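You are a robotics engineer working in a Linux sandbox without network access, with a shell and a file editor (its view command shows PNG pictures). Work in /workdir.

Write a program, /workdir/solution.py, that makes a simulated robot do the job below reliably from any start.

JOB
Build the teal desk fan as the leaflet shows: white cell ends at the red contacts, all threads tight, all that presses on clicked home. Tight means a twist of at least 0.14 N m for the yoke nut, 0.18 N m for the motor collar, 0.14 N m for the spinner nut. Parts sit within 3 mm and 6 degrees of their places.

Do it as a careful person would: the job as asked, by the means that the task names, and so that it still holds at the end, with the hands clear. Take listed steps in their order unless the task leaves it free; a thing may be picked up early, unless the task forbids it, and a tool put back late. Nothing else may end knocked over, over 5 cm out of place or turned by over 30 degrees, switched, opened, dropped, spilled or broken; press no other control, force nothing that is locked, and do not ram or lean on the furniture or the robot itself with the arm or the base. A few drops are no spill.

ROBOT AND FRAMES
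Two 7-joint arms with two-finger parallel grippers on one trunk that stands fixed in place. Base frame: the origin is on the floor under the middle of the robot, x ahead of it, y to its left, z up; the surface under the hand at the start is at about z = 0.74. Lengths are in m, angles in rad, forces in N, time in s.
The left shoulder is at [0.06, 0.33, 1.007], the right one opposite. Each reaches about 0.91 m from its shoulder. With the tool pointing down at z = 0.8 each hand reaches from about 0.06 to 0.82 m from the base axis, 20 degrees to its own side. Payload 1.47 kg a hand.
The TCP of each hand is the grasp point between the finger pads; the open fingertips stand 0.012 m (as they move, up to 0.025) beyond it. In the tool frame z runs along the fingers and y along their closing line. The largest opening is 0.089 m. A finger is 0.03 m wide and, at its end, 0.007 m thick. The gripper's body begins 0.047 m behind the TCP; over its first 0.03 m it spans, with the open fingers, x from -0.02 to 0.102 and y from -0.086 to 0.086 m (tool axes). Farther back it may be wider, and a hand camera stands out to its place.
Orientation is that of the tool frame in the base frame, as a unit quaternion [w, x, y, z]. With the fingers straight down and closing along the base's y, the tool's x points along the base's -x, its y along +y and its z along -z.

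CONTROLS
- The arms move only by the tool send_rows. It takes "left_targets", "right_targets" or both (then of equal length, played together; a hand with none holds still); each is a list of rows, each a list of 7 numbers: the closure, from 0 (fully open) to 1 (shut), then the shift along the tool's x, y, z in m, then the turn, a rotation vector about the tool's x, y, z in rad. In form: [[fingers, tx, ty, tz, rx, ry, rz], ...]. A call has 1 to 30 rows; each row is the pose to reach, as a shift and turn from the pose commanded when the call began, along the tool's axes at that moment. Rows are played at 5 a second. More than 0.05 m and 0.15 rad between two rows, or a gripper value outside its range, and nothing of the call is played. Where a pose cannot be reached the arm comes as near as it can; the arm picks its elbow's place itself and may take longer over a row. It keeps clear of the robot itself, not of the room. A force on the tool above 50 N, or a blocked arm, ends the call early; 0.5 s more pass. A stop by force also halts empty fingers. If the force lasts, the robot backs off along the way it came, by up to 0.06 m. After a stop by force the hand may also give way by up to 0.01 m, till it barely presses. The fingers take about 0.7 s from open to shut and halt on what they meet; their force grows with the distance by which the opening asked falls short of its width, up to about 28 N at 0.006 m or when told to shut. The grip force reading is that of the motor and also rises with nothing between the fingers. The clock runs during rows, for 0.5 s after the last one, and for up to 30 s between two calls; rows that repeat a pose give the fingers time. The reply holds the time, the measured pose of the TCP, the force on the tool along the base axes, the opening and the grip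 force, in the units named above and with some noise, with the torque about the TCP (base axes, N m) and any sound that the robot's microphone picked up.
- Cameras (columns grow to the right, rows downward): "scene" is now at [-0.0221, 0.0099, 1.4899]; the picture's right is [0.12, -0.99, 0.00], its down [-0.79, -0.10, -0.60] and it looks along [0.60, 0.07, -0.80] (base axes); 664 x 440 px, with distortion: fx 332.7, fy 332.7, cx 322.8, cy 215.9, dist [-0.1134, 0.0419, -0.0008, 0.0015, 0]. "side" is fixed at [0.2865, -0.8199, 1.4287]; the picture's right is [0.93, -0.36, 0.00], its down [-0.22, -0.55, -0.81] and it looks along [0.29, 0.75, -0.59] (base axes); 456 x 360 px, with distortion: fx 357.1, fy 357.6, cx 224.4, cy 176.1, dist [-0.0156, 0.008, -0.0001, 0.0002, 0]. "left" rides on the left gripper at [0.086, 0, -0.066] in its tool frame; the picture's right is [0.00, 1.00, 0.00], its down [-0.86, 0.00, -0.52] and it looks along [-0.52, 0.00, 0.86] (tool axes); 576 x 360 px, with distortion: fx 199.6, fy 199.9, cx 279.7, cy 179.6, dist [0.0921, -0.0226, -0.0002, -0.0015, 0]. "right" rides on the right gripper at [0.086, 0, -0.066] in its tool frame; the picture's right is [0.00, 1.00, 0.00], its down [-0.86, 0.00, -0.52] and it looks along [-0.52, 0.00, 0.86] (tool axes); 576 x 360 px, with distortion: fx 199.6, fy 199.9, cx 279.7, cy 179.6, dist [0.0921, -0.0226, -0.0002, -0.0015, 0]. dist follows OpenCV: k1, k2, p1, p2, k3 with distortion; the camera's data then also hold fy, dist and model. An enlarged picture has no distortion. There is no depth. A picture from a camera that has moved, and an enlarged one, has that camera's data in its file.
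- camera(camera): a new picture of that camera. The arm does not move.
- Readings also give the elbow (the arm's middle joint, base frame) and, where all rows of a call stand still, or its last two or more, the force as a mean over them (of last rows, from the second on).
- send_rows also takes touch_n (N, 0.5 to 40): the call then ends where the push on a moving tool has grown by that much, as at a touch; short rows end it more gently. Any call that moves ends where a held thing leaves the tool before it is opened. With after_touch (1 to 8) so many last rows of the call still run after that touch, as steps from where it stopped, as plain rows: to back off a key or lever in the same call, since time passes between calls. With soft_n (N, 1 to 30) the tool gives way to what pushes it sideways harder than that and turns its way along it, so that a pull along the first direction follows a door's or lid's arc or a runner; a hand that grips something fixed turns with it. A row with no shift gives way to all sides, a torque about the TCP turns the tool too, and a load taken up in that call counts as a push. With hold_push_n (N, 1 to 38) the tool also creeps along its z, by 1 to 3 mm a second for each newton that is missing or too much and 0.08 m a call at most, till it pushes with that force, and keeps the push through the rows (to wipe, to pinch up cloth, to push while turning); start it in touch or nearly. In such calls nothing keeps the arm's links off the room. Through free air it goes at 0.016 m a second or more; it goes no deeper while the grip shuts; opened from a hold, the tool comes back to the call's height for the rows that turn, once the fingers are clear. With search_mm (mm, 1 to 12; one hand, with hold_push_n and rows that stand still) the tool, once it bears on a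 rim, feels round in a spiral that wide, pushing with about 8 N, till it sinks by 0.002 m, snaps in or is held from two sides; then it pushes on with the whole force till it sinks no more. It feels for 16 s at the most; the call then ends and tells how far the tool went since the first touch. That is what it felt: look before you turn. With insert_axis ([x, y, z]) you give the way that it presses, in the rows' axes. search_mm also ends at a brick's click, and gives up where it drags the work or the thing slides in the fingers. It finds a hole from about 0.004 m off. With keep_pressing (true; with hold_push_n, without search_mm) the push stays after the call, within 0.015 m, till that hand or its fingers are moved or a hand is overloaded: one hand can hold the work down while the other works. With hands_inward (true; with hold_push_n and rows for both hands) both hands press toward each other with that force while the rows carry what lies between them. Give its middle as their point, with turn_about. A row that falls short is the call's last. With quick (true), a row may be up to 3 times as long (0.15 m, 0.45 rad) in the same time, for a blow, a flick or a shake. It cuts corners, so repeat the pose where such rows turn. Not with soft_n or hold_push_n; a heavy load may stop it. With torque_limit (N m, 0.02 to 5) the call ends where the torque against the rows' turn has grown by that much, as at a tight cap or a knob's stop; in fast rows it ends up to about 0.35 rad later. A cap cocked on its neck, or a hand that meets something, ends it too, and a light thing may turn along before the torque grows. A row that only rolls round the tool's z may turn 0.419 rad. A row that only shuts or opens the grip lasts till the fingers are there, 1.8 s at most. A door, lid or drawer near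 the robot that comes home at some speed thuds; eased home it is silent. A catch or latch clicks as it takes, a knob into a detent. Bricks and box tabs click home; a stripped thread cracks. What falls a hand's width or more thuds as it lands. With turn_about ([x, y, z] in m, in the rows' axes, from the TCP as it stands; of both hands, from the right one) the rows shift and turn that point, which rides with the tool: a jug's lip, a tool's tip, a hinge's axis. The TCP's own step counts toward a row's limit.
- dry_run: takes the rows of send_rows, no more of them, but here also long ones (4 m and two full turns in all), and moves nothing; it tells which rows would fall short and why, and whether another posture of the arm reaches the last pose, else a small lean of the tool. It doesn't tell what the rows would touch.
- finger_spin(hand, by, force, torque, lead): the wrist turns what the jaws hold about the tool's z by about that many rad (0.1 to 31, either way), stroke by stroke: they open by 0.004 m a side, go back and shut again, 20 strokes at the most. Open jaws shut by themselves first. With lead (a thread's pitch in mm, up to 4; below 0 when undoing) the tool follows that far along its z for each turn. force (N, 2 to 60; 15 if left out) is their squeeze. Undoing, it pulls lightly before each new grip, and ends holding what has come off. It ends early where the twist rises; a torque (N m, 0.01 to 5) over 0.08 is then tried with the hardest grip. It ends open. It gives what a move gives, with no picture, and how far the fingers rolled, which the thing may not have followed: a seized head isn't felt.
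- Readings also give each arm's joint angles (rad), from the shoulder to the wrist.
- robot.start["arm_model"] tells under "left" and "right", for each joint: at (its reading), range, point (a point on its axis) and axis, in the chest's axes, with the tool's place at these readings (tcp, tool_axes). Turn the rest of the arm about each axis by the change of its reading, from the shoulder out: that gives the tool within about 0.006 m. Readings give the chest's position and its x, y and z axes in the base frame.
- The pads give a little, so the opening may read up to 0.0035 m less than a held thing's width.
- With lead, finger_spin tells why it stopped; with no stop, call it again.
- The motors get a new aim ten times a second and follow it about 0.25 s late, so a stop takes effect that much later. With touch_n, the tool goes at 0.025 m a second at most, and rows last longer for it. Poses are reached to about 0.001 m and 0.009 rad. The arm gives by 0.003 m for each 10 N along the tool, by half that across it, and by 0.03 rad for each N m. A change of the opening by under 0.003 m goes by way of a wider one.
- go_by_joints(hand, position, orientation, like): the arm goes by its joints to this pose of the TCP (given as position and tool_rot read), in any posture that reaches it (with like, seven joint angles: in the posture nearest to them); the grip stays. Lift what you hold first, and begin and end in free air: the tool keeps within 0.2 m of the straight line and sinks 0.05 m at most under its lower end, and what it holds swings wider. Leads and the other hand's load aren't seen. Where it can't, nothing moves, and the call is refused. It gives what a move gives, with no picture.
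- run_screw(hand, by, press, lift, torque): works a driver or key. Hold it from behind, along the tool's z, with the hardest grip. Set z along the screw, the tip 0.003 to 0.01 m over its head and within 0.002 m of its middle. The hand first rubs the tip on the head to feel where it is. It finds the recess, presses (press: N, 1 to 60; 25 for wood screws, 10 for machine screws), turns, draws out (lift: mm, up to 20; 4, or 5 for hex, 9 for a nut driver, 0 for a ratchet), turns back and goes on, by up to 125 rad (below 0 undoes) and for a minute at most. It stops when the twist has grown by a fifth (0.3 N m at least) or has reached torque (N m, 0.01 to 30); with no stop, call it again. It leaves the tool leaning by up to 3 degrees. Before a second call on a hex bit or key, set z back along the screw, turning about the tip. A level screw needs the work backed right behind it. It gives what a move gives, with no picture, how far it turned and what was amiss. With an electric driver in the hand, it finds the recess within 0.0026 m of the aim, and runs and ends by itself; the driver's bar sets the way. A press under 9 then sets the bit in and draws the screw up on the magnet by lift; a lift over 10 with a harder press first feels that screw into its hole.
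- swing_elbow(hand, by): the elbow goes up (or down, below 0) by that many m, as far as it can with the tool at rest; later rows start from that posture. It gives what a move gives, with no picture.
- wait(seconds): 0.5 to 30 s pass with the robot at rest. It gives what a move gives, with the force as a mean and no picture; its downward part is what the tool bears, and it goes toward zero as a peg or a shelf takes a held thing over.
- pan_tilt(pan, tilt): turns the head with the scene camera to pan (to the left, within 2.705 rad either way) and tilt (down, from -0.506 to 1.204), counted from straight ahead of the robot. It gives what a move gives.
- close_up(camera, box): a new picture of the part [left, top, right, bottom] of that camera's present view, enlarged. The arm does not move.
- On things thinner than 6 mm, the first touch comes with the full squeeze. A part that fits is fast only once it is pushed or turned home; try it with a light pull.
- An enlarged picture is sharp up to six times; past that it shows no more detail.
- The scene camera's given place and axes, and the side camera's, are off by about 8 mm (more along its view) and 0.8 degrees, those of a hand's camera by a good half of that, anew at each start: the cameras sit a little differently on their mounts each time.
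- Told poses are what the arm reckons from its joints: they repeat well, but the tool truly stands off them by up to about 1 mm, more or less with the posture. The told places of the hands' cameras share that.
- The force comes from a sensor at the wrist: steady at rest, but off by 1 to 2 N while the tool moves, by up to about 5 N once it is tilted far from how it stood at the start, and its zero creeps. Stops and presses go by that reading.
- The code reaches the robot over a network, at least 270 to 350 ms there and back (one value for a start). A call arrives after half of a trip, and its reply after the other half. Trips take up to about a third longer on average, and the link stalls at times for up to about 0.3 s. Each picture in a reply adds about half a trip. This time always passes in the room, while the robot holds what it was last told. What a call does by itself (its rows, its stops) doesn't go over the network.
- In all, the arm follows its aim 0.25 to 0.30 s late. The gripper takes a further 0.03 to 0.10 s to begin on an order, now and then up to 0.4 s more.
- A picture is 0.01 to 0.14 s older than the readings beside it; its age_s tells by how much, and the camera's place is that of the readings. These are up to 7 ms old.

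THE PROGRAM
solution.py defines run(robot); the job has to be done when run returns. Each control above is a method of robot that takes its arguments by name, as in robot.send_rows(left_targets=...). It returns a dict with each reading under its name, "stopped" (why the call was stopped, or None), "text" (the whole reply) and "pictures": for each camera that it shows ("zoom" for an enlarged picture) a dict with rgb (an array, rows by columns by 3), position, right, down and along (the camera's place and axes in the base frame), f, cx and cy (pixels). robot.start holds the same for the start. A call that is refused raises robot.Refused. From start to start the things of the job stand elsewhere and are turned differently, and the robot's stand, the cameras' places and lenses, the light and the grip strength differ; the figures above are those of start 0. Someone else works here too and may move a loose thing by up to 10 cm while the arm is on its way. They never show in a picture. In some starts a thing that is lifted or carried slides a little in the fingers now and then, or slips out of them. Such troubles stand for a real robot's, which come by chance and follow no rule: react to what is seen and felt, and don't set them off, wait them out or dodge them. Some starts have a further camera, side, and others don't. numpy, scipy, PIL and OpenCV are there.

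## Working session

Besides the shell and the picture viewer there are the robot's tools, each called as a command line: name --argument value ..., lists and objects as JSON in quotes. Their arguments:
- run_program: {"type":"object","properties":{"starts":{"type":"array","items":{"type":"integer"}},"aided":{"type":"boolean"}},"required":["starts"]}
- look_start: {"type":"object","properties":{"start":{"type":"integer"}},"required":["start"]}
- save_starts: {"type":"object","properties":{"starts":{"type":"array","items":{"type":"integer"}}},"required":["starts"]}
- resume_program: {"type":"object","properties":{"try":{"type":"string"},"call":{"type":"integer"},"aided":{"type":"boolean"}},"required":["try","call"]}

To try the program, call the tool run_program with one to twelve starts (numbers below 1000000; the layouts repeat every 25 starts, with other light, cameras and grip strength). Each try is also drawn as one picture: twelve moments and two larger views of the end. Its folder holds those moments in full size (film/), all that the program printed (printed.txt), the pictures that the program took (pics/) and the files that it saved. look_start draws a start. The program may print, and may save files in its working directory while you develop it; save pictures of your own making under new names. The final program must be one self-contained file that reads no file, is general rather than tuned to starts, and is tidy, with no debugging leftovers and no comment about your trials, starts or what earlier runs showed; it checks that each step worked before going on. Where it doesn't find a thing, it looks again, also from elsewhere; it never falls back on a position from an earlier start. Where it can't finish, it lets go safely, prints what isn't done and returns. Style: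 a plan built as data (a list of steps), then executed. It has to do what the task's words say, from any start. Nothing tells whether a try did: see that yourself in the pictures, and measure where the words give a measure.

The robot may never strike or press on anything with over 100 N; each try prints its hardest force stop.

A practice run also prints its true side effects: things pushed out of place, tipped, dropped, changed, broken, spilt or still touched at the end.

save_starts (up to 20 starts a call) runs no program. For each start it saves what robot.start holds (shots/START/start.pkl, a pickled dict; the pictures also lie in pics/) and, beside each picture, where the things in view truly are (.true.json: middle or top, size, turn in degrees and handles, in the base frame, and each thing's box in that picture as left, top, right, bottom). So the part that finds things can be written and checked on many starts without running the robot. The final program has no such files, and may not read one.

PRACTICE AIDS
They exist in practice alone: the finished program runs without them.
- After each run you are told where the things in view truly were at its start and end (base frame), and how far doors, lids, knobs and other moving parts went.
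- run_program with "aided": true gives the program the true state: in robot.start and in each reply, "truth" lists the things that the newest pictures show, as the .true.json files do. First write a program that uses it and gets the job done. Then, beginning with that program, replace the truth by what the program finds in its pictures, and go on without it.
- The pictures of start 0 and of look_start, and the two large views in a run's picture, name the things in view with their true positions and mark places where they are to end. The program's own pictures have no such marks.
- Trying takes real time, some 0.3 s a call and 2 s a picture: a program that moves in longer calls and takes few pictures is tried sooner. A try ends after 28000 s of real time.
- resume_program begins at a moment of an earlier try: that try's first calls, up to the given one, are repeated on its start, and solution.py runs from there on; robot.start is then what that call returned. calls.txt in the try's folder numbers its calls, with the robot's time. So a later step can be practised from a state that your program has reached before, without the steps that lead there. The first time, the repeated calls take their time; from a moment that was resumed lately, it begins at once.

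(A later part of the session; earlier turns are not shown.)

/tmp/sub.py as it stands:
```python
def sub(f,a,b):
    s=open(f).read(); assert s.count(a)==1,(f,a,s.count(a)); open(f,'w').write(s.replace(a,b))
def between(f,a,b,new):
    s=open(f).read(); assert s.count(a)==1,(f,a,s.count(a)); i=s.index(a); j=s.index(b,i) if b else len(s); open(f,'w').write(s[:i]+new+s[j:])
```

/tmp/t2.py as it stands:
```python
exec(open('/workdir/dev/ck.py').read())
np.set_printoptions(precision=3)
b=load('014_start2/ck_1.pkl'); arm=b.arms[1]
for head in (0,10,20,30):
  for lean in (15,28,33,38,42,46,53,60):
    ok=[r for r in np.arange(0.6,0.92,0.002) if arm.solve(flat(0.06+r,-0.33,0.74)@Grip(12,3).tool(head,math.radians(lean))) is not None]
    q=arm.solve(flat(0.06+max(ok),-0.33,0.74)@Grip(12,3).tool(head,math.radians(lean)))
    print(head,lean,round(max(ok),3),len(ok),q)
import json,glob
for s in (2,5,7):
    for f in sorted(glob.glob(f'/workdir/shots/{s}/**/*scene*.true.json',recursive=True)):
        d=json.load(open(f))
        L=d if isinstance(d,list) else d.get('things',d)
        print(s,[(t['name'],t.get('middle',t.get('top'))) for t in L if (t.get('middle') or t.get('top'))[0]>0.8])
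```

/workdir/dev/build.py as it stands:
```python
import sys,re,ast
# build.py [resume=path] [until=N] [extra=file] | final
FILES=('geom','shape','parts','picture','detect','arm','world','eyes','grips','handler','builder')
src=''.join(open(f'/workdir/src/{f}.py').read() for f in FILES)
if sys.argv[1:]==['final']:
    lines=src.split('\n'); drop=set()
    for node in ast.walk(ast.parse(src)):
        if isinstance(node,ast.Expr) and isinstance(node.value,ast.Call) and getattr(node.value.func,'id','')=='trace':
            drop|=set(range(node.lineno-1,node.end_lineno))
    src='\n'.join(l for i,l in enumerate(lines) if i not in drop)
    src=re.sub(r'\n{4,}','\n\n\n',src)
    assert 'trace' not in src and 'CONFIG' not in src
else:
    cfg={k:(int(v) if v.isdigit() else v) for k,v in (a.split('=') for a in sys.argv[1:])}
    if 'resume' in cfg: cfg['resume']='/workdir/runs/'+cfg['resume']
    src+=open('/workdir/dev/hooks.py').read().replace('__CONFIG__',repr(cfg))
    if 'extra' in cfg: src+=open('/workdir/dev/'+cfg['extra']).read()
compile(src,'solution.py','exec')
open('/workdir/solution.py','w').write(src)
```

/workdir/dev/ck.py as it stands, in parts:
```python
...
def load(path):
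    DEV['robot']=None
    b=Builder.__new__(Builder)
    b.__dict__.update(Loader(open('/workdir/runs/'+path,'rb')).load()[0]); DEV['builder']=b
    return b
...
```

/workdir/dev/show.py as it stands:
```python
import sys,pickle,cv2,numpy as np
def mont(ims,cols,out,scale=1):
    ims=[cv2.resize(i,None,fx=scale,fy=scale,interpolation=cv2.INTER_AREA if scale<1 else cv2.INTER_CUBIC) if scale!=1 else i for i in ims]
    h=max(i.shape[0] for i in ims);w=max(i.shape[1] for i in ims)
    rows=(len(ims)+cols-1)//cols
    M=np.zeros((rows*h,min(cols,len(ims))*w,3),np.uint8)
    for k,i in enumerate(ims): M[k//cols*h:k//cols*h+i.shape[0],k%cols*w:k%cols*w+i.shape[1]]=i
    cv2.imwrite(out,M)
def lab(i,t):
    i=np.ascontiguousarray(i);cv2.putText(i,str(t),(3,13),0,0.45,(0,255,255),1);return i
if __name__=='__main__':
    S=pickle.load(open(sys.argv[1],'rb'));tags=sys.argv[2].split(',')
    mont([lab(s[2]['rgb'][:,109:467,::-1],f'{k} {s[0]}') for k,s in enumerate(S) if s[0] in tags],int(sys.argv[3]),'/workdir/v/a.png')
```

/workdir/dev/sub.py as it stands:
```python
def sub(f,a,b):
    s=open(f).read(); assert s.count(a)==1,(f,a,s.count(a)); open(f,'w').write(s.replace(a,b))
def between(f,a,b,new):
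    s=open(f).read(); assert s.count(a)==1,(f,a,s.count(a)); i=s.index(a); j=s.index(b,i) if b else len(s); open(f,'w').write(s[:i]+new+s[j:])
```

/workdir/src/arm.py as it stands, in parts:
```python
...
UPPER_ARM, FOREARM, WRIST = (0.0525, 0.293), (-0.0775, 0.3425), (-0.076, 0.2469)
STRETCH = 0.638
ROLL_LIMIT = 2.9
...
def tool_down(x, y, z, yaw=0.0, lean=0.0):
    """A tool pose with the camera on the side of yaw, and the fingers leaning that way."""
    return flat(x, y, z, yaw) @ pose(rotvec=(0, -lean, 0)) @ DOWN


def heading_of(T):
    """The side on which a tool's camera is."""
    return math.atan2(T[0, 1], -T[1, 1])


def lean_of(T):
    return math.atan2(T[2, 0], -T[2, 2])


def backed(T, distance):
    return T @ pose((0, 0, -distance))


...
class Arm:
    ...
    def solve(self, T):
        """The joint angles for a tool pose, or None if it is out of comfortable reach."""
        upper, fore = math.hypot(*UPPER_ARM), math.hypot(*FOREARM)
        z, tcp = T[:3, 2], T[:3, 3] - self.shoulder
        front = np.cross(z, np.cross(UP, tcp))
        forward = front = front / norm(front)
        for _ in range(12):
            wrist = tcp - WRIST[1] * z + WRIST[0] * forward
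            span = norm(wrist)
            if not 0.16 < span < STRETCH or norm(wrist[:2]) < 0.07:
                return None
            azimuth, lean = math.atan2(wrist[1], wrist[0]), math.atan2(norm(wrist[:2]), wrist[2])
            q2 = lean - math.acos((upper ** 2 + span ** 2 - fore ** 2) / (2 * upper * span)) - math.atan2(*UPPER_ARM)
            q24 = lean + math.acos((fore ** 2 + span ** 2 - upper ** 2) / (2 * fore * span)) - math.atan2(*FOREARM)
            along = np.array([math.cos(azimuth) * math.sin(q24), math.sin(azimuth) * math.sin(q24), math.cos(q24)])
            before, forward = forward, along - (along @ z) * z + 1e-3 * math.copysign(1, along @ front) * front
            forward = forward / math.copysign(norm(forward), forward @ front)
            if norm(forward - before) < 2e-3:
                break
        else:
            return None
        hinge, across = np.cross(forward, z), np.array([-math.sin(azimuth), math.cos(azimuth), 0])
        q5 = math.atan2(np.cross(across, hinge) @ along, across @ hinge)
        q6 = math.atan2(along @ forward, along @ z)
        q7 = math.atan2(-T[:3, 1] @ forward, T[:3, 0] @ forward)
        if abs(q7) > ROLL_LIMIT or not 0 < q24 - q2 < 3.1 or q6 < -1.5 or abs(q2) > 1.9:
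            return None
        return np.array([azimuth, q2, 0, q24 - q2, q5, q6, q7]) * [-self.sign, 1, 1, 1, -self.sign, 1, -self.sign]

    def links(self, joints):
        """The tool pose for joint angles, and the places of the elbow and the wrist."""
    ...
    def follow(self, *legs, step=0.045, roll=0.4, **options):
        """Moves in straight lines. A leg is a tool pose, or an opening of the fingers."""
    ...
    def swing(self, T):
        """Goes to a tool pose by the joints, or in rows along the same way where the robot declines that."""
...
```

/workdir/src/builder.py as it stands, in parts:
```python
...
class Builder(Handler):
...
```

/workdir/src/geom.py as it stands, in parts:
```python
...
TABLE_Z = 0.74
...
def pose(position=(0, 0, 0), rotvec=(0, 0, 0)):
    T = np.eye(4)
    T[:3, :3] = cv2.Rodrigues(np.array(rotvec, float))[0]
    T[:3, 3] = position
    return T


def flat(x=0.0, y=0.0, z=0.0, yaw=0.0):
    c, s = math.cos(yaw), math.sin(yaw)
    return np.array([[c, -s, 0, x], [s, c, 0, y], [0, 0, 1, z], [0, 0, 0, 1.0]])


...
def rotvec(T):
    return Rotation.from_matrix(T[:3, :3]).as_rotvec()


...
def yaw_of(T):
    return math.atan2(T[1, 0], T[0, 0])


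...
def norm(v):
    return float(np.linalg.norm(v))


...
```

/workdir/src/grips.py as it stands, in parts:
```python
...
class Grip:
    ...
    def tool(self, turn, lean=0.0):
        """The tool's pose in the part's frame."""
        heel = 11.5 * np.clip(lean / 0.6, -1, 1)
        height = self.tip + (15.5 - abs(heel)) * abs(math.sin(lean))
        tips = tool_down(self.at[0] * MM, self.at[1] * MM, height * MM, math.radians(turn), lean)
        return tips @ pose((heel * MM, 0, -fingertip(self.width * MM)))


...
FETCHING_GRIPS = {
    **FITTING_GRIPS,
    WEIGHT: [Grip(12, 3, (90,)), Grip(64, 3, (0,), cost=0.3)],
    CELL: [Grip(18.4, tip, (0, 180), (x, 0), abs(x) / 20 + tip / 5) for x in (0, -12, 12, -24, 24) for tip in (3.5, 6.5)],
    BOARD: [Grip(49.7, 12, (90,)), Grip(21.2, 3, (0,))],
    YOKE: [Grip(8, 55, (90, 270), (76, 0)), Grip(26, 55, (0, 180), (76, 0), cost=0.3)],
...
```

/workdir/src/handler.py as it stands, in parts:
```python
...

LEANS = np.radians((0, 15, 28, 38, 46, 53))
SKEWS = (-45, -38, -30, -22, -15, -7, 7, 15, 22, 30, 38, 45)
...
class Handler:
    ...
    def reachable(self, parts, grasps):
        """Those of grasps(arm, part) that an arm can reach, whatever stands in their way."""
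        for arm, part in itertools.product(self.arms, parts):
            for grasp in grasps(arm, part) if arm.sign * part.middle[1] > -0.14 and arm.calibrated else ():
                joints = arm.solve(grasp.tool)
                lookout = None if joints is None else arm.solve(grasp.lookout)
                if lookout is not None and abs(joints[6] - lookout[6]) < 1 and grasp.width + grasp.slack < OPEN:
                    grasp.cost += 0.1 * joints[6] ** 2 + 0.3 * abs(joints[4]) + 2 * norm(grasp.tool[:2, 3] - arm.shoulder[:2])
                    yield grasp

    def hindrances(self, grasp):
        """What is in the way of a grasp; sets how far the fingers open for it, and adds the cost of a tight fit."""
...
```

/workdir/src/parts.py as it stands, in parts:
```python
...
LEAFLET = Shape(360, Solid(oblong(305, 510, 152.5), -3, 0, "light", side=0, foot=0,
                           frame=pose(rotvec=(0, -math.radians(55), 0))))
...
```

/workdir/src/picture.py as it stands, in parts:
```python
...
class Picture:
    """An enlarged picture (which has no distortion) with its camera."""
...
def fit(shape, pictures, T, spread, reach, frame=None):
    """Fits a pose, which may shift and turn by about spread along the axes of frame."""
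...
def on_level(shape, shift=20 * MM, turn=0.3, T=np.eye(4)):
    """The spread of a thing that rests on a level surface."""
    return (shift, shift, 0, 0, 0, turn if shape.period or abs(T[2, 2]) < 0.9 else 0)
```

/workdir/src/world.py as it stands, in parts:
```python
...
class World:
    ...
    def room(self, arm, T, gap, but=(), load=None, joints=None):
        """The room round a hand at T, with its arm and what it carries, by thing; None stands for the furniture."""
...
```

```bash
cd /workdir/dev; ls ../runs/014_start5/pics | head -8; cat > /tmp/t1.py <<'EOF'
exec(open('/workdir/dev/ck.py').read())
np.set_printoptions(precision=3)
import time,collections,json,glob
def pic(run,b):
    f=sorted(glob.glob(f'/workdir/runs/{run}/pics/*zoom.png'))[0]
    d=json.load(open(f[:-3]+'json')); d['rgb']=cv2.imread(f)[...,::-1]
    return Picture(d,b.eyes.scene.correction,b.eyes.scene.cast)
for path,name in (('014_start5/ck_13.pkl','clip2'),('014_start7/ck_17.pkl','spinner'),('014_start2/ck_2.pkl','weight1')):
    b=load(path)
    part=b.world.parts[name]
    p=pic(path.split('/')[0],b)
    s=fit(LEAFLET,[p],b.world.leaflet.pose,on_level(LEAFLET),0.015)
    print(path,part.name,part.middle,part.doubt, math.degrees(yaw_of(part.pose)), b.world.leaflet.pose[:3,3], s.pose[:3,3], math.degrees(yaw_of(s.pose)), s.agreement)
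    b.world.leaflet.pose=s.pose; b.world.leaflet.doubt=0.003
    for leans in (LEANS,np.radians(np.arange(28,58,2))):
        gs=list(b.reachable([part],functools.partial(named_grasps,grips=FETCHING_GRIPS[part.shape],leans=leans,skews=(0,*SKEWS) if part.shape.period else (0,-7,7))))
        print(len(gs),collections.Counter(tuple(sorted(t.name if t else 'room' for t in b.hindrances(g))) for g in gs))
    for g in sorted(gs,key=lambda g:-b.world.room(g.arm,g.tool,g.gap).get(b.world.leaflet,1))[:6]:
        print(round(math.degrees(lean_of(g.tool))),round(math.degrees(heading_of(g.tool))),g.slack,{(t.name if t else None):round(d*1000,1) for t,d in b.world.room(g.arm,g.tool,g.gap).items()})
EOF
python /tmp/t1.py
```

```text
000_left.json
000_left.png
000_right.json
000_right.png
000_scene.json
000_scene.png
000_side.json
000_side.png
014_start5/ck_13.pkl clip2 [ 0.906 -0.343  0.747] 0.005701023004527019 126.86070795907173 [ 0.814 -0.04   0.74 ] [ 0.829 -0.028  0.74 ] 1.878127251505763 0.8955448665068185
5 Counter({('leaflet',): 4, (): 1})
12 Counter({('leaflet',): 7, (): 3, ('leaflet', 'motor'): 2})
40 15 0.0154 {'leaflet': np.float64(3.7), 'clip2': np.float64(5.1), None: np.float64(5.8)}
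40 7 0.021 {'leaflet': np.float64(2.8), 'clip2': np.float64(2.3), None: np.float64(5.6)}
38 7 0.021 {'leaflet': np.float64(2.5), 'clip2': np.float64(2.4), None: np.float64(5.6)}
38 -1 0.0266 {'leaflet': np.float64(-1.8), 'clip2': np.float64(1.7), None: np.float64(5.8)}
40 -1 0.0266 {'leaflet': np.float64(-1.8), 'clip2': np.float64(1.7), None: np.float64(5.8)}
54 -1 0.0266 {'leaflet': np.float64(-2.2), 'clip2': np.float64(1.6), None: np.float64(5.5), 'motor': np.float64(-2.4)}
014_start7/ck_17.pkl spinner [ 0.91  -0.313  0.746] 0.0034880583150393046 0.0 [ 0.826 -0.008  0.74 ] [ 0.839 -0.009  0.74 ] -0.4788005447987398 0.9002385030784257
1 Counter({('leaflet',): 1})
7 Counter({('leaflet',): 7})
40 8 0.0 {'leaflet': np.float64(-0.7), 'spinner': np.float64(-1.1), None: np.float64(4.6)}
40 7 0.0 {'leaflet': np.float64(-1.2), 'spinner': np.float64(-1.1), None: np.float64(4.6)}
56 0 0.0 {'leaflet': np.float64(-3.5), 'spinner': np.float64(-1.1), None: np.float64(4.6), 'cap': np.float64(29.1)}
38 0 0.0 {'leaflet': np.float64(-3.5), 'spinner': np.float64(-1.1), None: np.float64(4.6)}
40 0 0.0 {'leaflet': np.float64(-3.5), 'spinner': np.float64(-1.1), None: np.float64(4.6)}
40 -7 0.0 {'leaflet': np.float64(-7.6), 'spinner': np.float64(-1.1), None: np.float64(4.6)}Traceback (most recent call last):
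  File "/tmp/t1.py", line 9, in <module>
    b=load(path)
  File "<string>", line 12, in load
FileNotFoundError: [Errno 2] No such file or directory: '/workdir/runs/014_start2/ck_2.pkl'
```

```bash
cd /workdir/dev; cat > x_reach.py <<'EOF'


def explore(builder, step):
    global STRETCH
    builder.world.bench = flat(0.62, 0, TABLE_Z)
    arm = builder.arms[1]
    arm.swing(arm.rest)
    STRETCH = 0.6488
    az = -0.35
    def span(T):
        return norm(arm.links(arm.solve(T))[2] - arm.shoulder)
    for head, lean in ((0, 38), (20, 40), (30, 46), (10, 53)):
        def at(r):
            return tool_down(0.06 + r * math.cos(az), -0.33 + r * math.sin(az), 0.88, az + math.radians(head), math.radians(lean))
        rs = [r for r in np.arange(0.7, 0.95, 0.0005) if arm.solve(at(r)) is not None]
        print('head', head, 'lean', lean, 'max', max(rs), len(rs))
        start = backed(at(max(rs)), 0.05)
        if arm.solve(start) is None:
            print('no start'); continue
        r = arm.swing(start)
        print(' swing', (arm.pose - start)[:3, 3] * 1000, arm.joints, arm.solve(start), r['stopped'])
        for back in (0.02, 0.012, 0.008, 0.005, 0.003, 0.001, -0.003):
            T = backed(at(max(rs)), back)
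            r = arm.follow(T)
            print('  ', back, round(span(T), 4) if arm.solve(T) is not None else None, (arm.pose - T)[:3, 3] * 1000, rotvec(inv(T) @ arm.pose) * 1000, arm.joints, r['stopped'], [l for l in r['text'].splitlines() if 'short' in l or 'reach' in l])
        arm.follow(start)
        T = backed(at(max(rs)), 0.004)
        if arm.solve(T) is not None:
            r = arm.swing(T)
            print(' swing far', (arm.pose - T)[:3, 3] * 1000, arm.joints, arm.solve(T), r['stopped'])
            arm.follow(start)
    arm.swing(arm.rest)


Builder.survey = explore
Builder.carry_out = lambda b, s: explore(b, s)
Builder.clear_hands = lambda b: None
EOF
python build.py extra=x_reach.py
```

```text
(no output)
```

run_program --starts '[7]' --aided true

```text
start 7: the program ran to its end; ended at 52 s after 35 calls; force stops 0; side effects: none; picture: runs/015_start7/film.png
truly, at the start (base frame, m): desk fan base middle [0.6, -0.01, 0.75], turned -90.0 degrees; steel weight middle [0.404, 0.012, 0.75], turned 79.0 degrees; steel weight middle [0.836, -0.326, 0.75], turned -132.0 degrees; fan yoke middle [0.759, -0.341, 0.795], turned -93.0 degrees; fan drum middle [0.748, 0.143, 0.766], turned -89.0 degrees; fan motor middle [0.511, -0.289, 0.767], turned -60.0 degrees; desk fan impeller middle [0.401, 0.33, 0.749], turned -22.0 degrees; fan cell middle [0.616, -0.126, 0.749], turned -141.0 degrees; fan cell middle [0.623, -0.283, 0.749], turned -87.0 degrees; dial board middle [0.481, -0.065, 0.758], turned -89.0 degrees; base shell middle [0.6, 0.171, 0.765], turned 88.0 degrees; control knob middle [0.707, -0.067, 0.747], turned 46.0 degrees; control knob middle [0.453, 0.131, 0.747], turned 13.0 degrees; yoke nut middle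 [0.4, -0.347, 0.748], turned 115.0 degrees; pivot clip middle [0.763, -0.069, 0.747], turned -69.0 degrees; pivot clip middle [0.613, -0.208, 0.747], turned -10.0 degrees
truly, at the end (base frame, m): desk fan base middle [0.6, -0.01, 0.75], turned -90.0 degrees; steel weight middle [0.404, 0.012, 0.75], turned 79.0 degrees; steel weight middle [0.836, -0.326, 0.75], turned -132.0 degrees; fan yoke middle [0.759, -0.341, 0.795], turned -93.0 degrees; fan drum middle [0.748, 0.143, 0.766], turned -89.0 degrees; fan motor middle [0.511, -0.289, 0.767], turned -60.0 degrees; desk fan impeller middle [0.401, 0.33, 0.749], turned -22.0 degrees; fan cell middle [0.616, -0.126, 0.749], turned -141.0 degrees; fan cell middle [0.623, -0.283, 0.749], turned -87.0 degrees; dial board middle [0.481, -0.065, 0.758], turned -89.0 degrees; base shell middle [0.6, 0.171, 0.765], turned 88.0 degrees; control knob middle [0.707, -0.067, 0.747], turned 46.0 degrees; control knob middle [0.453, 0.131, 0.747], turned 13.0 degrees; yoke nut middle [0.4, -0.347, 0.748], turned 115.0 degrees; pivot clip middle [0.763, -0.069, 0.747], turned -69.0 degrees; pivot clip middle [0.613, -0.208, 0.747], turned -10.0 degrees
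  -0.01] None []
 swing far [0.35 0.45 0.75] [-0.34  1.25 -0.03  0.59  0.04  0.63 -0.01] [-0.35  1.26  0.    0.58  0.    0.64 -0.  ] None
head 20 lean 40 max 0.8549999999999829 245
 swing [-0.02  0.15  0.2 ] [-0.41  0.97  0.02  0.99  0.45  0.57 -0.71] [-0.4   0.97  0.    0.98  0.48  0.58 -0.72] None
   0.02 0.6367 [ 0.29 -0.93  5.18] [-5.04  4.2  -2.77] [-0.4   1.11  0.01  0.79  0.43  0.62 -0.67] None []
   0.012 0.6409 [-0.15 -0.03  2.11] [-3.84  2.32 -0.2 ] [-0.4   1.16  0.    0.72  0.42  0.63 -0.65] None []
   0.008 0.643 [-0.02  0.57  0.07] [-1.96 -0.25  0.48] [-0.39  1.2   0.    0.68  0.41  0.65 -0.64] None []
   0.005 0.6446 [-0.15 -0.33  0.67] [-3.84 -0.25 -0.2 ] [-0.39  1.22 -0.    0.64  0.41  0.66 -0.63] None []
   0.003 0.6457 [0.16 0.28 0.5 ] [-3.84 -0.25 -0.2 ] [-0.39  1.25 -0.    0.6   0.4   0.67 -0.63] None []
   0.001 0.6467 [-0.12  0.38  0.43] [-3.84 -0.25 -0.2 ] [-0.39  1.26 -0.    0.58  0.4   0.68 -0.62] None []
   -0.003 None [-0.19  0.38  0.2 ] [-6.4  -0.25  0.99] [-0.39  1.32 -0.01  0.47  0.38  0.72 -0.6 ] None []
 swing far [-0.39 -0.12  0.94] [-0.38  1.23 -0.03  0.63  0.45  0.66 -0.65] [-0.4   1.24  0.    0.61  0.41  0.67 -0.63] None
head 30 lean 46 max 0.8529999999999831 307
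 swing [-0.26  0.1   0.47] [-0.46  0.98  0.02  1.    0.78  0.62 -1.15] [-0.44  0.98  0.    1.    0.8   0.62 -1.15] None
   0.02 0.6346 [0.29 0.08 0.51] [ 3.05 -0.35 -1.31] [-0.43  1.12  0.01  0.81  0.74  0.65 -1.08] None []
   0.012 0.6386 [-0.38 -0.12  0.26] [ 3.21 -2.18 -1.25] [-0.43  1.16  0.    0.75  0.73  0.66 -1.06] None []
   0.008 0.6406 [-0.12  0.69 -0.26] [ 3.21 -2.18 -1.25] [-0.43  1.19  0.    0.71  0.72  0.67 -1.05] None []
   0.005 0.6422 [-0.04  0.31  0.13] [ 3.05 -0.35 -1.31] [-0.42  1.21 -0.    0.68  0.71  0.68 -1.04] None []
   0.003 0.6432 [-0.26  0.16 -0.78] [ 2.43 -2.12  0.59] [-0.42  1.23 -0.    0.66  0.71  0.68 -1.03] None []
   0.001 0.6442 [-0.38 -0.18  0.31] [ 3.05 -0.35 -1.31] [-0.42  1.24 -0.01  0.64  0.7   0.69 -1.02] None []
   -0.003 None [-0.21  0.52  0.78] [ 3.21 -2.18 -1.25] [-0.42  1.28 -0.01  0.57  0.69  0.7  -1.  ] None []
 swing far [-0.25  0.19 -0.08] [-0.43  1.22  0.    0.67  0.7   0.68 -1.03] [-0.42  1.21  0.    0.68  0.71  0.67 -1.03] None
head 10 lean 53 max 0.8869999999999794 83
no start
Not done: survey of the bench, base, weight, weight, cell, cell, dial board, shell, knob, knob, yoke, yoke nut, drum, clip, clip, motor, motor collar, impeller, spinner nut, yoke square on the shell, grille, cap.
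calls 35 real 35 cpu 1
```

```bash
cd /workdir/src; head -14 ../runs/015_start7/printed.txt; PYTHONPATH=../dev python - <<'EOF'
from sub import *
sub('arm.py','STRETCH = 0.638','STRETCH = 0.6465')
sub('arm.py','''            span = norm(wrist)
            if not 0.16 < span < STRETCH or norm(wrist[:2]) < 0.07:
                return None
''','''            span = min(norm(wrist), STRETCH)
            if not 0.16 < norm(wrist) < STRETCH + 0.03 or norm(wrist[:2]) < 0.07:
                return None
''')
sub('arm.py','''        if abs(q7) > ROLL_LIMIT or not 0 < q24 - q2 < 3.1 or q6 < -1.5 or abs(q2) > 1.9:
''','''        if span == STRETCH or abs(q7) > ROLL_LIMIT or q24 - q2 > 3.1 or q6 < -1.5 or abs(q2) > 1.9:
''')
sub('handler.py','''                    grasp.cost += 0.1 * joints[6] ** 2 + 0.3 * abs(joints[4]) + 2 * norm(grasp.tool[:2, 3] - arm.shoulder[:2])
''','''                    grasp.cost += 0.1 * joints[6] ** 2 + 0.3 * abs(joints[4]) + 5 * max(0, 0.8 - joints[3])
                    grasp.cost += 2 * norm(grasp.tool[:2, 3] - arm.shoulder[:2])
''')
sub('handler.py','LEANS = np.radians((0, 15, 28, 38, 46, 53))','LEANS = np.radians((0, 15, 26, 33, 38, 42, 46, 53))')
EOF
sed -i 's#014_start2/ck_2.pkl#014_start2/ck_1.pkl#' /tmp/t1.py; python /tmp/t2.py 2>&1 | head -32;  python /tmp/t1.py
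```

```text
head 0 lean 38 max 0.8599999999999823 321
 swing [-0.34 -0.46 -0.7 ] [-0.34  0.97 -0.03  0.99  0.04  0.52 -0.02] [-0.35  0.97  0.    1.    0.    0.51 -0.  ] None
   0.02 0.6368 [0.51 0.27 2.14] [-0.71  0.86  0.57] [-0.34  1.13 -0.03  0.78  0.04  0.57 -0.01] None []
   0.012 0.6414 [-0.42  0.06  0.54] [-0.71  0.86  0.57] [-0.34  1.18 -0.03  0.71  0.04  0.59 -0.01] None []
   0.008 0.6437 [-0.23  0.3   0.8 ] [-0.71  0.86  0.57] [-0.34  1.21 -0.03  0.67  0.04  0.61 -0.01] None []
   0.005 0.6455 [ 0.03 -0.16  0.96] [-0.71  0.86  0.57] [-0.34  1.24 -0.03  0.61  0.04  0.63 -0.01] None []
   0.003 0.6467 [-0.23  0.36 -0.16] [-0.71  0.86  0.57] [-0.34  1.26 -0.03  0.58  0.04  0.64 -0.01] None []
   0.001 0.6478 [-0.48 -0.02  0.41] [-0.71  0.86  0.57] [-0.34  1.29 -0.03  0.53  0.03  0.65 -0.01] None []
   -0.003 None [-1.3  -0.07 -0.04] [-0.71  0.86  0.57] [-0.34  1.35 -0.03  0.42  0.04  0.7  -0.01] None []
 swing far [0.35 0.45 0.75] [-0.34  1.25 -0.03  0.59  0.04  0.63 -0.01] [-0.35  1.26  0.    0.58  0.    0.64 -0.  ] None
head 20 lean 40 max 0.8549999999999829 245
 swing [-0.02  0.15  0.2 ] [-0.41  0.97  0.02  0.99  0.45  0.57 -0.71] [-0.4   0.97  0.    0.98  0.48  0.58 -0.72] None
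   0.02 0.6367 [ 0.29 -0.93  5.18] [-5.04  4.2  -2.77] [-0.4   1.11  0.01  0.79  0.43  0.62 -0.67] None []
   0.012 0.6409 [-0.15 -0.03  2.11] [-3.84  2.32 -0.2 ] [-0.4   1.16  0.    0.72  0.42  0.63 -0.65] None []
0 15 0.784 93 [0.    1.307 0.    0.608 0.    0.964 0.   ]
0 28 0.83 116 [0.    1.368 0.    0.597 0.    0.688 0.   ]
0 33 0.844 123 [0.    1.386 0.    0.612 0.    0.568 0.   ]
0 38 0.858 130 [0.    1.423 0.    0.595 0.    0.46  0.   ]
0 42 0.868 135 [0.    1.459 0.    0.574 0.    0.376 0.   ]
0 46 0.874 138 [0.    1.456 0.    0.626 0.    0.257 0.   ]
0 53 0.884 143 [0.    1.516 0.    0.603 0.    0.098 0.   ]
0 60 0.888 145 [ 0.     1.577  0.     0.584  0.    -0.066  0.   ]
10 15 0.784 93 [-0.013  1.324  0.     0.576  0.058  0.985 -0.213]
10 28 0.828 70 [-0.018  1.362  0.     0.605  0.14   0.699 -0.277]
10 33 0.842 45 [-0.017  1.382  0.     0.613  0.188  0.587 -0.318]
10 38 0.856 50 [-0.016  1.421  0.     0.589  0.25   0.49  -0.372]
10 42 0.864 60 [-0.011  1.426  0.     0.621  0.33   0.39  -0.445]
10 46 0.872 72 [-0.004  1.456  0.     0.604  0.426  0.313 -0.533]
10 53 0.796 99 [-0.167  1.147  0.     1.262 -1.037 -0.316  0.804]
10 60 0.836 119 [-0.161  1.339  0.     0.988 -0.964 -0.354  0.76 ]
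20 15 0.78 91 [-0.025  1.303  0.     0.61   0.114  0.986 -0.425]
20 28 0.822 76 [-0.036  1.343  0.     0.628  0.267  0.731 -0.545]
20 33 0.836 53 [-0.038  1.372  0.     0.616  0.35   0.642 -0.613]
20 38 0.85 47 [-0.038  1.417  0.     0.575  0.445  0.569 -0.693]
20 42 0.858 59 [-0.034  1.422  0.     0.597  0.558  0.492 -0.794]
20 46 0.866 67 [-0.031  1.451  0.     0.575  0.678  0.438 -0.9  ]
20 53 0.772 87 [-0.242  1.205  0.     1.071 -1.634 -0.462  1.258]
20 60 0.804 103 [-0.244  1.365  0.     0.877 -1.456 -0.509  1.114]
30 15 0.776 89 [-0.037  1.314  0.     0.584  0.161  1.026 -0.629]
30 28 0.814 97 [-0.057  1.343  0.     0.614  0.367  0.801 -0.786]
30 33 0.826 88 [-0.062  1.356  0.     0.626  0.472  0.721 -0.873]
30 38 0.838 84 [-0.065  1.381  0.     0.614  0.592  0.658 -0.972]
30 42 0.846 87 [-0.066  1.394  0.     0.618  0.707  0.61  -1.072]
30 46 0.854 90 [-0.068  1.423  0.     0.59   0.822  0.579 -1.17 ]
30 53 0.864 77 [-0.07   1.456  0.     0.57   1.06   0.537 -1.379]
30 60 0.856 89 [-0.074  1.343  0.     0.785  1.475  0.511 -1.789]
014_start5/ck_13.pkl clip2 [ 0.906 -0.343  0.747] 0.005701023004527019 126.86070795907173 [ 0.814 -0.04   0.74 ] [ 0.829 -0.028  0.74 ] 1.878127251505763 0.8955448665068185
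17 Counter({('leaflet',): 10, (): 7})
51 Counter({('leaflet',): 28, (): 20, ('leaflet', 'motor'): 2, ('leaflet', 'room'): 1})
56 37 0.0 {'leaflet': np.float64(29.4), 'clip2': np.float64(2.0), None: np.float64(4.7)}
54 37 0.0 {'leaflet': np.float64(28.1), 'clip2': np.float64(2.0), None: np.float64(4.7)}
52 37 0.0 {'leaflet': np.float64(26.9), 'clip2': np.float64(2.0), None: np.float64(4.7)}
50 37 0.0 {'leaflet': np.float64(25.7), 'clip2': np.float64(2.0), None: np.float64(4.7)}
50 30 0.0049 {'leaflet': np.float64(18.5), 'clip2': np.float64(3.5), None: np.float64(4.9)}
48 30 0.0049 {'leaflet': np.float64(17.6), 'clip2': np.float64(3.5), None: np.float64(4.9)}
014_start7/ck_17.pkl spinner [ 0.91  -0.313  0.746] 0.0034880583150393046 0.0 [ 0.826 -0.008  0.74 ] [ 0.839 -0.009  0.74 ] -0.4788005447987398 0.9002385030784257
16 Counter({('leaflet',): 11, (): 5})
50 Counter({('leaflet',): 33, (): 17})
56 38 0.0 {'leaflet': np.float64(17.4), 'spinner': np.float64(4.4), None: np.float64(5.0)}
56 37 0.0 {'leaflet': np.float64(16.4), 'spinner': np.float64(4.4), None: np.float64(5.0)}
54 38 0.0 {'leaflet': np.float64(16.0), 'spinner': np.float64(4.4), None: np.float64(5.0)}
54 37 0.0 {'leaflet': np.float64(15.0), 'spinner': np.float64(4.4), None: np.float64(5.0)}
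52 38 0.0 {'leaflet': np.float64(14.6), 'spinner': np.float64(4.4), None: np.float64(5.0)}
52 37 0.0 {'leaflet': np.float64(13.7), 'spinner': np.float64(4.4), None: np.float64(5.0)}
014_start2/ck_1.pkl weight1 [ 0.906 -0.269  0.75 ] 0.01106198976249056 149.7423264079822 [0.847 0.109 0.74 ] [0.844 0.104 0.74 ] -0.8020186809005974 0.6923480918822275
11 Counter({('yoke',): 11})
29 Counter({('yoke',): 28, ('weight1', 'yoke'): 1})
48 38 0.0154 {'yoke': np.float64(-20.7), 'weight1': np.float64(-9.9), 'weight2': np.float64(16.0), None: np.float64(5.2)}
50 38 0.0154 {'yoke': np.float64(-24.1), 'weight1': np.float64(-10.8), 'weight2': np.float64(14.4), None: np.float64(5.2)}
52 38 0.0154 {'yoke': np.float64(-28.0), 'weight1': np.float64(-10.9), 'weight2': np.float64(12.9), None: np.float64(5.2)}
56 45 0.0105 {'yoke': np.float64(-32.0), 'weight1': np.float64(-10.8), 'weight2': np.float64(10.4), None: np.float64(5.1)}
46 38 0.0154 {'leaflet': np.float64(78.4), 'yoke': np.float64(-17.2), 'weight1': np.float64(-9.8), 'weight2': np.float64(17.5), None: np.float64(5.3)}
46 30 0.021 {'leaflet': np.float64(73.6), 'yoke': np.float64(-17.1), 'weight1': np.float64(-10.8), 'weight2': np.float64(19.1), None: np.float64(5.5)}
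```

```bash
cd /workdir/dev; python build.py
```

```text
(no output)
```

run_program --starts '[2,5,7,4]' --aided true

```text
start 2: the program ran to its end; ended at 1911 s after 1076 calls; force stops 0; side effects: none; picture: runs/016_start2/film.png
truly, at the start (base frame, m): desk fan base middle [0.476, 0.121, 0.75], turned 177.0 degrees; steel weight middle [0.904, -0.269, 0.75], turned -32.0 degrees; steel weight middle [0.815, -0.231, 0.75], turned 1.0 degrees; fan yoke middle [0.776, -0.274, 0.795], turned -90.0 degrees; fan drum middle [0.748, 0.27, 0.766], turned -89.0 degrees; fan motor middle [0.62, -0.197, 0.767], turned -104.0 degrees; desk fan impeller middle [0.506, 0.322, 0.749], turned 32.0 degrees; fan cell middle [0.601, -0.126, 0.749], turned -89.0 degrees; fan cell middle [0.518, -0.086, 0.755], turned -92.0 degrees; dial board middle [0.391, -0.004, 0.758], turned 13.0 degrees; base shell middle [0.712, 0.046, 0.765], turned -107.0 degrees; control knob middle [0.42, -0.074, 0.747], turned 136.0 degrees; control knob middle [0.547, -0.178, 0.747], turned -168.0 degrees; yoke nut middle [0.593, 0.057, 0.748], turned -106.0 degrees; pivot clip middle [0.516, 0.021, 0.747], turned 62.0 degrees; pivot clip middle [0.492, -0.313, 0.747], turned 8.0 degrees
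truly, at the end (base frame, m): desk fan base middle [0.407, 0.03, 0.75], turned -90.0 degrees; steel weight middle [0.422, -0.02, 0.754], turned 90.0 degrees; steel weight middle [0.421, 0.081, 0.754], turned 90.0 degrees; fan yoke middle [0.647, -0.401, 0.795], turned -97.0 degrees; fan drum middle [0.748, 0.27, 0.766], turned -89.0 degrees; fan motor middle [0.62, -0.197, 0.767], turned -104.0 degrees; desk fan impeller middle [0.506, 0.322, 0.749], turned 32.0 degrees; fan cell middle [0.403, 0.03, 0.758], turned -89.0 degrees; fan cell middle [0.437, 0.03, 0.757], turned -90.0 degrees; dial board middle [0.365, 0.03, 0.766], turned 90.0 degrees; base shell middle [0.712, 0.046, 0.765], turned -107.0 degrees; control knob middle [0.42, -0.074, 0.747], turned 136.0 degrees; control knob middle [0.547, -0.178, 0.747], turned -168.0 degrees; yoke nut middle [0.593, 0.057, 0.748], turned -106.0 degrees; pivot clip middle [0.516, 0.021, 0.747], turned 62.0 degrees; pivot clip middle [0.492, -0.313, 0.747], turned 8.0 degrees
base: the board is not where it was seen
shell: the shell is nowhere to be seen
shell: the shell is nowhere to be seen
shell: the shell is nowhere to be seen
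shell: the shell is nowhere to be seen
shell: the shell is nowhere to be seen
shell: the shell is nowhere to be seen
shell: the shell is nowhere to be seen
shell: the shell is nowhere to be seen
Not done: shell, knob, knob, yoke, yoke nut, drum, clip, clip, motor, motor collar, impeller, spinner nut, yoke square on the shell, grille, cap.
calls 1076 real 1810 cpu 125

start 5: the program ran to its end; ended at 500 s after 326 calls; force stops 0; side effects: df base is still touched; picture: runs/016_start5/film.png
truly, at the start (base frame, m): desk fan base middle [0.618, -0.059, 0.75], turned -2.0 degrees; steel weight middle [0.619, -0.203, 0.75], turned 90.0 degrees; steel weight middle [0.575, -0.291, 0.75], turned 102.0 degrees; fan yoke middle [0.739, -0.403, 0.795], turned -76.0 degrees; fan drum middle [0.676, 0.119, 0.766], turned 93.0 degrees; fan motor middle [0.628, -0.336, 0.767], turned 58.0 degrees; desk fan impeller middle [0.585, 0.342, 0.749], turned -28.0 degrees; fan cell middle [0.541, -0.201, 0.755], turned -95.0 degrees; fan cell middle [0.379, -0.205, 0.749], turned 56.0 degrees; dial board middle [0.405, -0.335, 0.758], turned 46.0 degrees; base shell middle [0.466, 0.058, 0.765], turned 90.0 degrees; control knob middle [0.782, -0.144, 0.747], turned -5.0 degrees; control knob middle [0.435, -0.161, 0.747], turned 45.0 degrees; yoke nut middle [0.393, -0.437, 0.748], turned -154.0 degrees; pivot clip middle [0.905, -0.342, 0.747], turned -54.0 degrees; pivot clip middle [0.468, -0.048, 0.747], turned -68.0 degrees
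truly, at the end (base frame, m): desk fan base middle [0.274, 0.33, 1.208], turned -90.0 degrees; steel weight middle [0.596, -0.068, 0.75], turned 26.0 degrees; steel weight middle [0.575, -0.291, 0.75], turned 102.0 degrees; fan yoke middle [0.739, -0.403, 0.795], turned -76.0 degrees; fan drum middle [0.676, 0.119, 0.766], turned 93.0 degrees; fan motor middle [0.628, -0.336, 0.767], turned 58.0 degrees; desk fan impeller middle [0.585, 0.342, 0.749], turned -28.0 degrees; fan cell middle [0.541, -0.201, 0.755], turned -95.0 degrees; fan cell middle [0.379, -0.205, 0.749], turned 56.0 degrees; dial board middle [0.405, -0.335, 0.758], turned 46.0 degrees; base shell middle [0.462, 0.094, 0.765], turned 84.0 degrees; control knob middle [0.782, -0.144, 0.747], turned -5.0 degrees; control knob middle [0.435, -0.161, 0.747], turned 45.0 degrees; yoke nut middle [0.393, -0.437, 0.748], turned -154.0 degrees; pivot clip middle [0.905, -0.342, 0.747], turned -54.0 degrees; pivot clip middle [0.468, -0.048, 0.747], turned -68.0 degrees
weight: the base is not where it was
weight: the base is not where it was
weight: the base is not where it was
weight: the base is not where it was
weight: the base is not where it was
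weight: the base is not where it was
weight: the base is not where it was
weight: the base is not where it was
Not done: weight, weight, cell, cell, dial board, shell, knob, knob, yoke, yoke nut, drum, clip, clip, motor, motor collar, impeller, spinner nut, yoke square on the shell, grille, cap.
calls 326 real 704 cpu 72

start 7: the program ran to its end; ended at 539 s after 305 calls; force stops 0; side effects: none; picture: runs/016_start7/film.png
truly, at the start (base frame, m): desk fan base middle [0.6, -0.01, 0.75], turned -90.0 degrees; steel weight middle [0.404, 0.012, 0.75], turned 79.0 degrees; steel weight middle [0.836, -0.326, 0.75], turned -132.0 degrees; fan yoke middle [0.759, -0.341, 0.795], turned -93.0 degrees; fan drum middle [0.748, 0.143, 0.766], turned -89.0 degrees; fan motor middle [0.511, -0.289, 0.767], turned -60.0 degrees; desk fan impeller middle [0.401, 0.33, 0.749], turned -22.0 degrees; fan cell middle [0.616, -0.126, 0.749], turned -141.0 degrees; fan cell middle [0.623, -0.283, 0.749], turned -87.0 degrees; dial board middle [0.481, -0.065, 0.758], turned -89.0 degrees; base shell middle [0.6, 0.171, 0.765], turned 88.0 degrees; control knob middle [0.707, -0.067, 0.747], turned 46.0 degrees; control knob middle [0.453, 0.131, 0.747], turned 13.0 degrees; yoke nut middle [0.4, -0.347, 0.748], turned 115.0 degrees; pivot clip middle [0.763, -0.069, 0.747], turned -69.0 degrees; pivot clip middle [0.613, -0.208, 0.747], turned -10.0 degrees
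truly, at the end (base frame, m): desk fan base middle [0.379, 0.0, 0.75], turned -90.0 degrees; steel weight middle [0.55, 0.214, 0.777], turned 77.0 degrees; steel weight middle [0.836, -0.326, 0.75], turned -132.0 degrees; fan yoke middle [0.759, -0.341, 0.795], turned -93.0 degrees; fan drum middle [0.748, 0.143, 0.766], turned -89.0 degrees; fan motor middle [0.511, -0.289, 0.767], turned -60.0 degrees; desk fan impeller middle [0.401, 0.33, 0.749], turned -22.0 degrees; fan cell middle [0.616, -0.126, 0.749], turned -141.0 degrees; fan cell middle [0.623, -0.283, 0.749], turned -87.0 degrees; dial board middle [0.481, -0.065, 0.758], turned -89.0 degrees; base shell middle [0.6, 0.171, 0.765], turned 88.0 degrees; control knob middle [0.707, -0.067, 0.747], turned 46.0 degrees; control knob middle [0.453, 0.131, 0.747], turned 13.0 degrees; yoke nut middle [0.4, -0.347, 0.748], turned 115.0 degrees; pivot clip middle [0.763, -0.069, 0.747], turned -69.0 degrees; pivot clip middle [0.613, -0.208, 0.747], turned -10.0 degrees
weight: the weight1 is not where it was seen
weight: the weight1 is not where it was seen
weight: the weight1 is not where it was seen
weight: the weight1 is not where it was seen
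weight: the weight1 is not where it was seen
weight: the weight1 is not where it was seen
weight: the weight1 is not where it was seen
weight: the weight1 is not where it was seen
Not done: weight, weight, cell, cell, dial board, shell, knob, knob, yoke, yoke nut, drum, clip, clip, motor, motor collar, impeller, spinner nut, yoke square on the shell, grille, cap.
calls 305 real 586 cpu 89

start 4: the program ran to its end; ended at 478 s after 302 calls; force stops 0; side effects: none; picture: runs/016_start4/film.png
truly, at the start (base frame, m): desk fan base middle [0.595, -0.009, 0.75], turned -92.0 degrees; steel weight middle [0.609, -0.129, 0.75], turned 27.0 degrees; steel weight middle [0.587, -0.251, 0.75], turned -102.0 degrees; fan yoke middle [0.754, -0.367, 0.795], turned -96.0 degrees; fan drum middle [0.687, 0.174, 0.766], turned -77.0 degrees; fan motor middle [0.704, -0.048, 0.767], turned 76.0 degrees; desk fan impeller middle [0.423, 0.392, 0.749], turned 50.0 degrees; fan cell middle [0.55, -0.181, 0.755], turned -90.0 degrees; fan cell middle [0.405, -0.114, 0.749], turned 90.0 degrees; dial board middle [0.63, -0.452, 0.758], turned 165.0 degrees; base shell middle [0.378, 0.138, 0.765], turned 88.0 degrees; control knob middle [0.766, -0.2, 0.747], turned 136.0 degrees; control knob middle [0.634, -0.302, 0.747], turned 172.0 degrees; yoke nut middle [0.335, -0.163, 0.748], turned 136.0 degrees; pivot clip middle [0.496, -0.329, 0.747], turned -119.0 degrees; pivot clip middle [0.358, -0.305, 0.747], turned 2.0 degrees
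truly, at the end (base frame, m): desk fan base middle [0.542, 0.102, 0.75], turned 67.0 degrees; steel weight middle [0.605, -0.056, 0.746], turned -119.0 degrees; steel weight middle [0.659, -0.177, 0.75], turned -166.0 degrees; fan yoke middle [0.754, -0.367, 0.795], turned -96.0 degrees; fan drum middle [0.694, 0.181, 0.766], turned -73.0 degrees; fan motor middle [0.704, -0.048, 0.767], turned 76.0 degrees; desk fan impeller middle [0.423, 0.392, 0.749], turned 50.0 degrees; fan cell middle [0.55, -0.181, 0.755], turned -90.0 degrees; fan cell middle [0.405, -0.114, 0.749], turned 90.0 degrees; dial board middle [0.63, -0.452, 0.758], turned 165.0 degrees; base shell middle [0.377, 0.14, 0.765], turned 89.0 degrees; control knob middle [0.766, -0.2, 0.747], turned 136.0 degrees; control knob middle [0.634, -0.302, 0.747], turned 172.0 degrees; yoke nut middle [0.335, -0.163, 0.748], turned 136.0 degrees; pivot clip middle [0.496, -0.329, 0.747], turned -119.0 degrees; pivot clip middle [0.358, -0.305, 0.747], turned 2.0 degrees
weight: the base is not where it was
weight: the base is not where it was
weight: the base is not where it was
weight: the weight1 has slipped out of the fingers
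weight: the base is not where it was
weight: the base is not where it was
weight: the weight2 is not where it was seen
weight: the base is not where it was
Not done: weight, weight, cell, cell, dial board, shell, knob, knob, yoke, yoke nut, drum, clip, clip, motor, motor collar, impeller, spinner nut, yoke square on the shell, grille, cap.
calls 302 real 565 cpu 74
```

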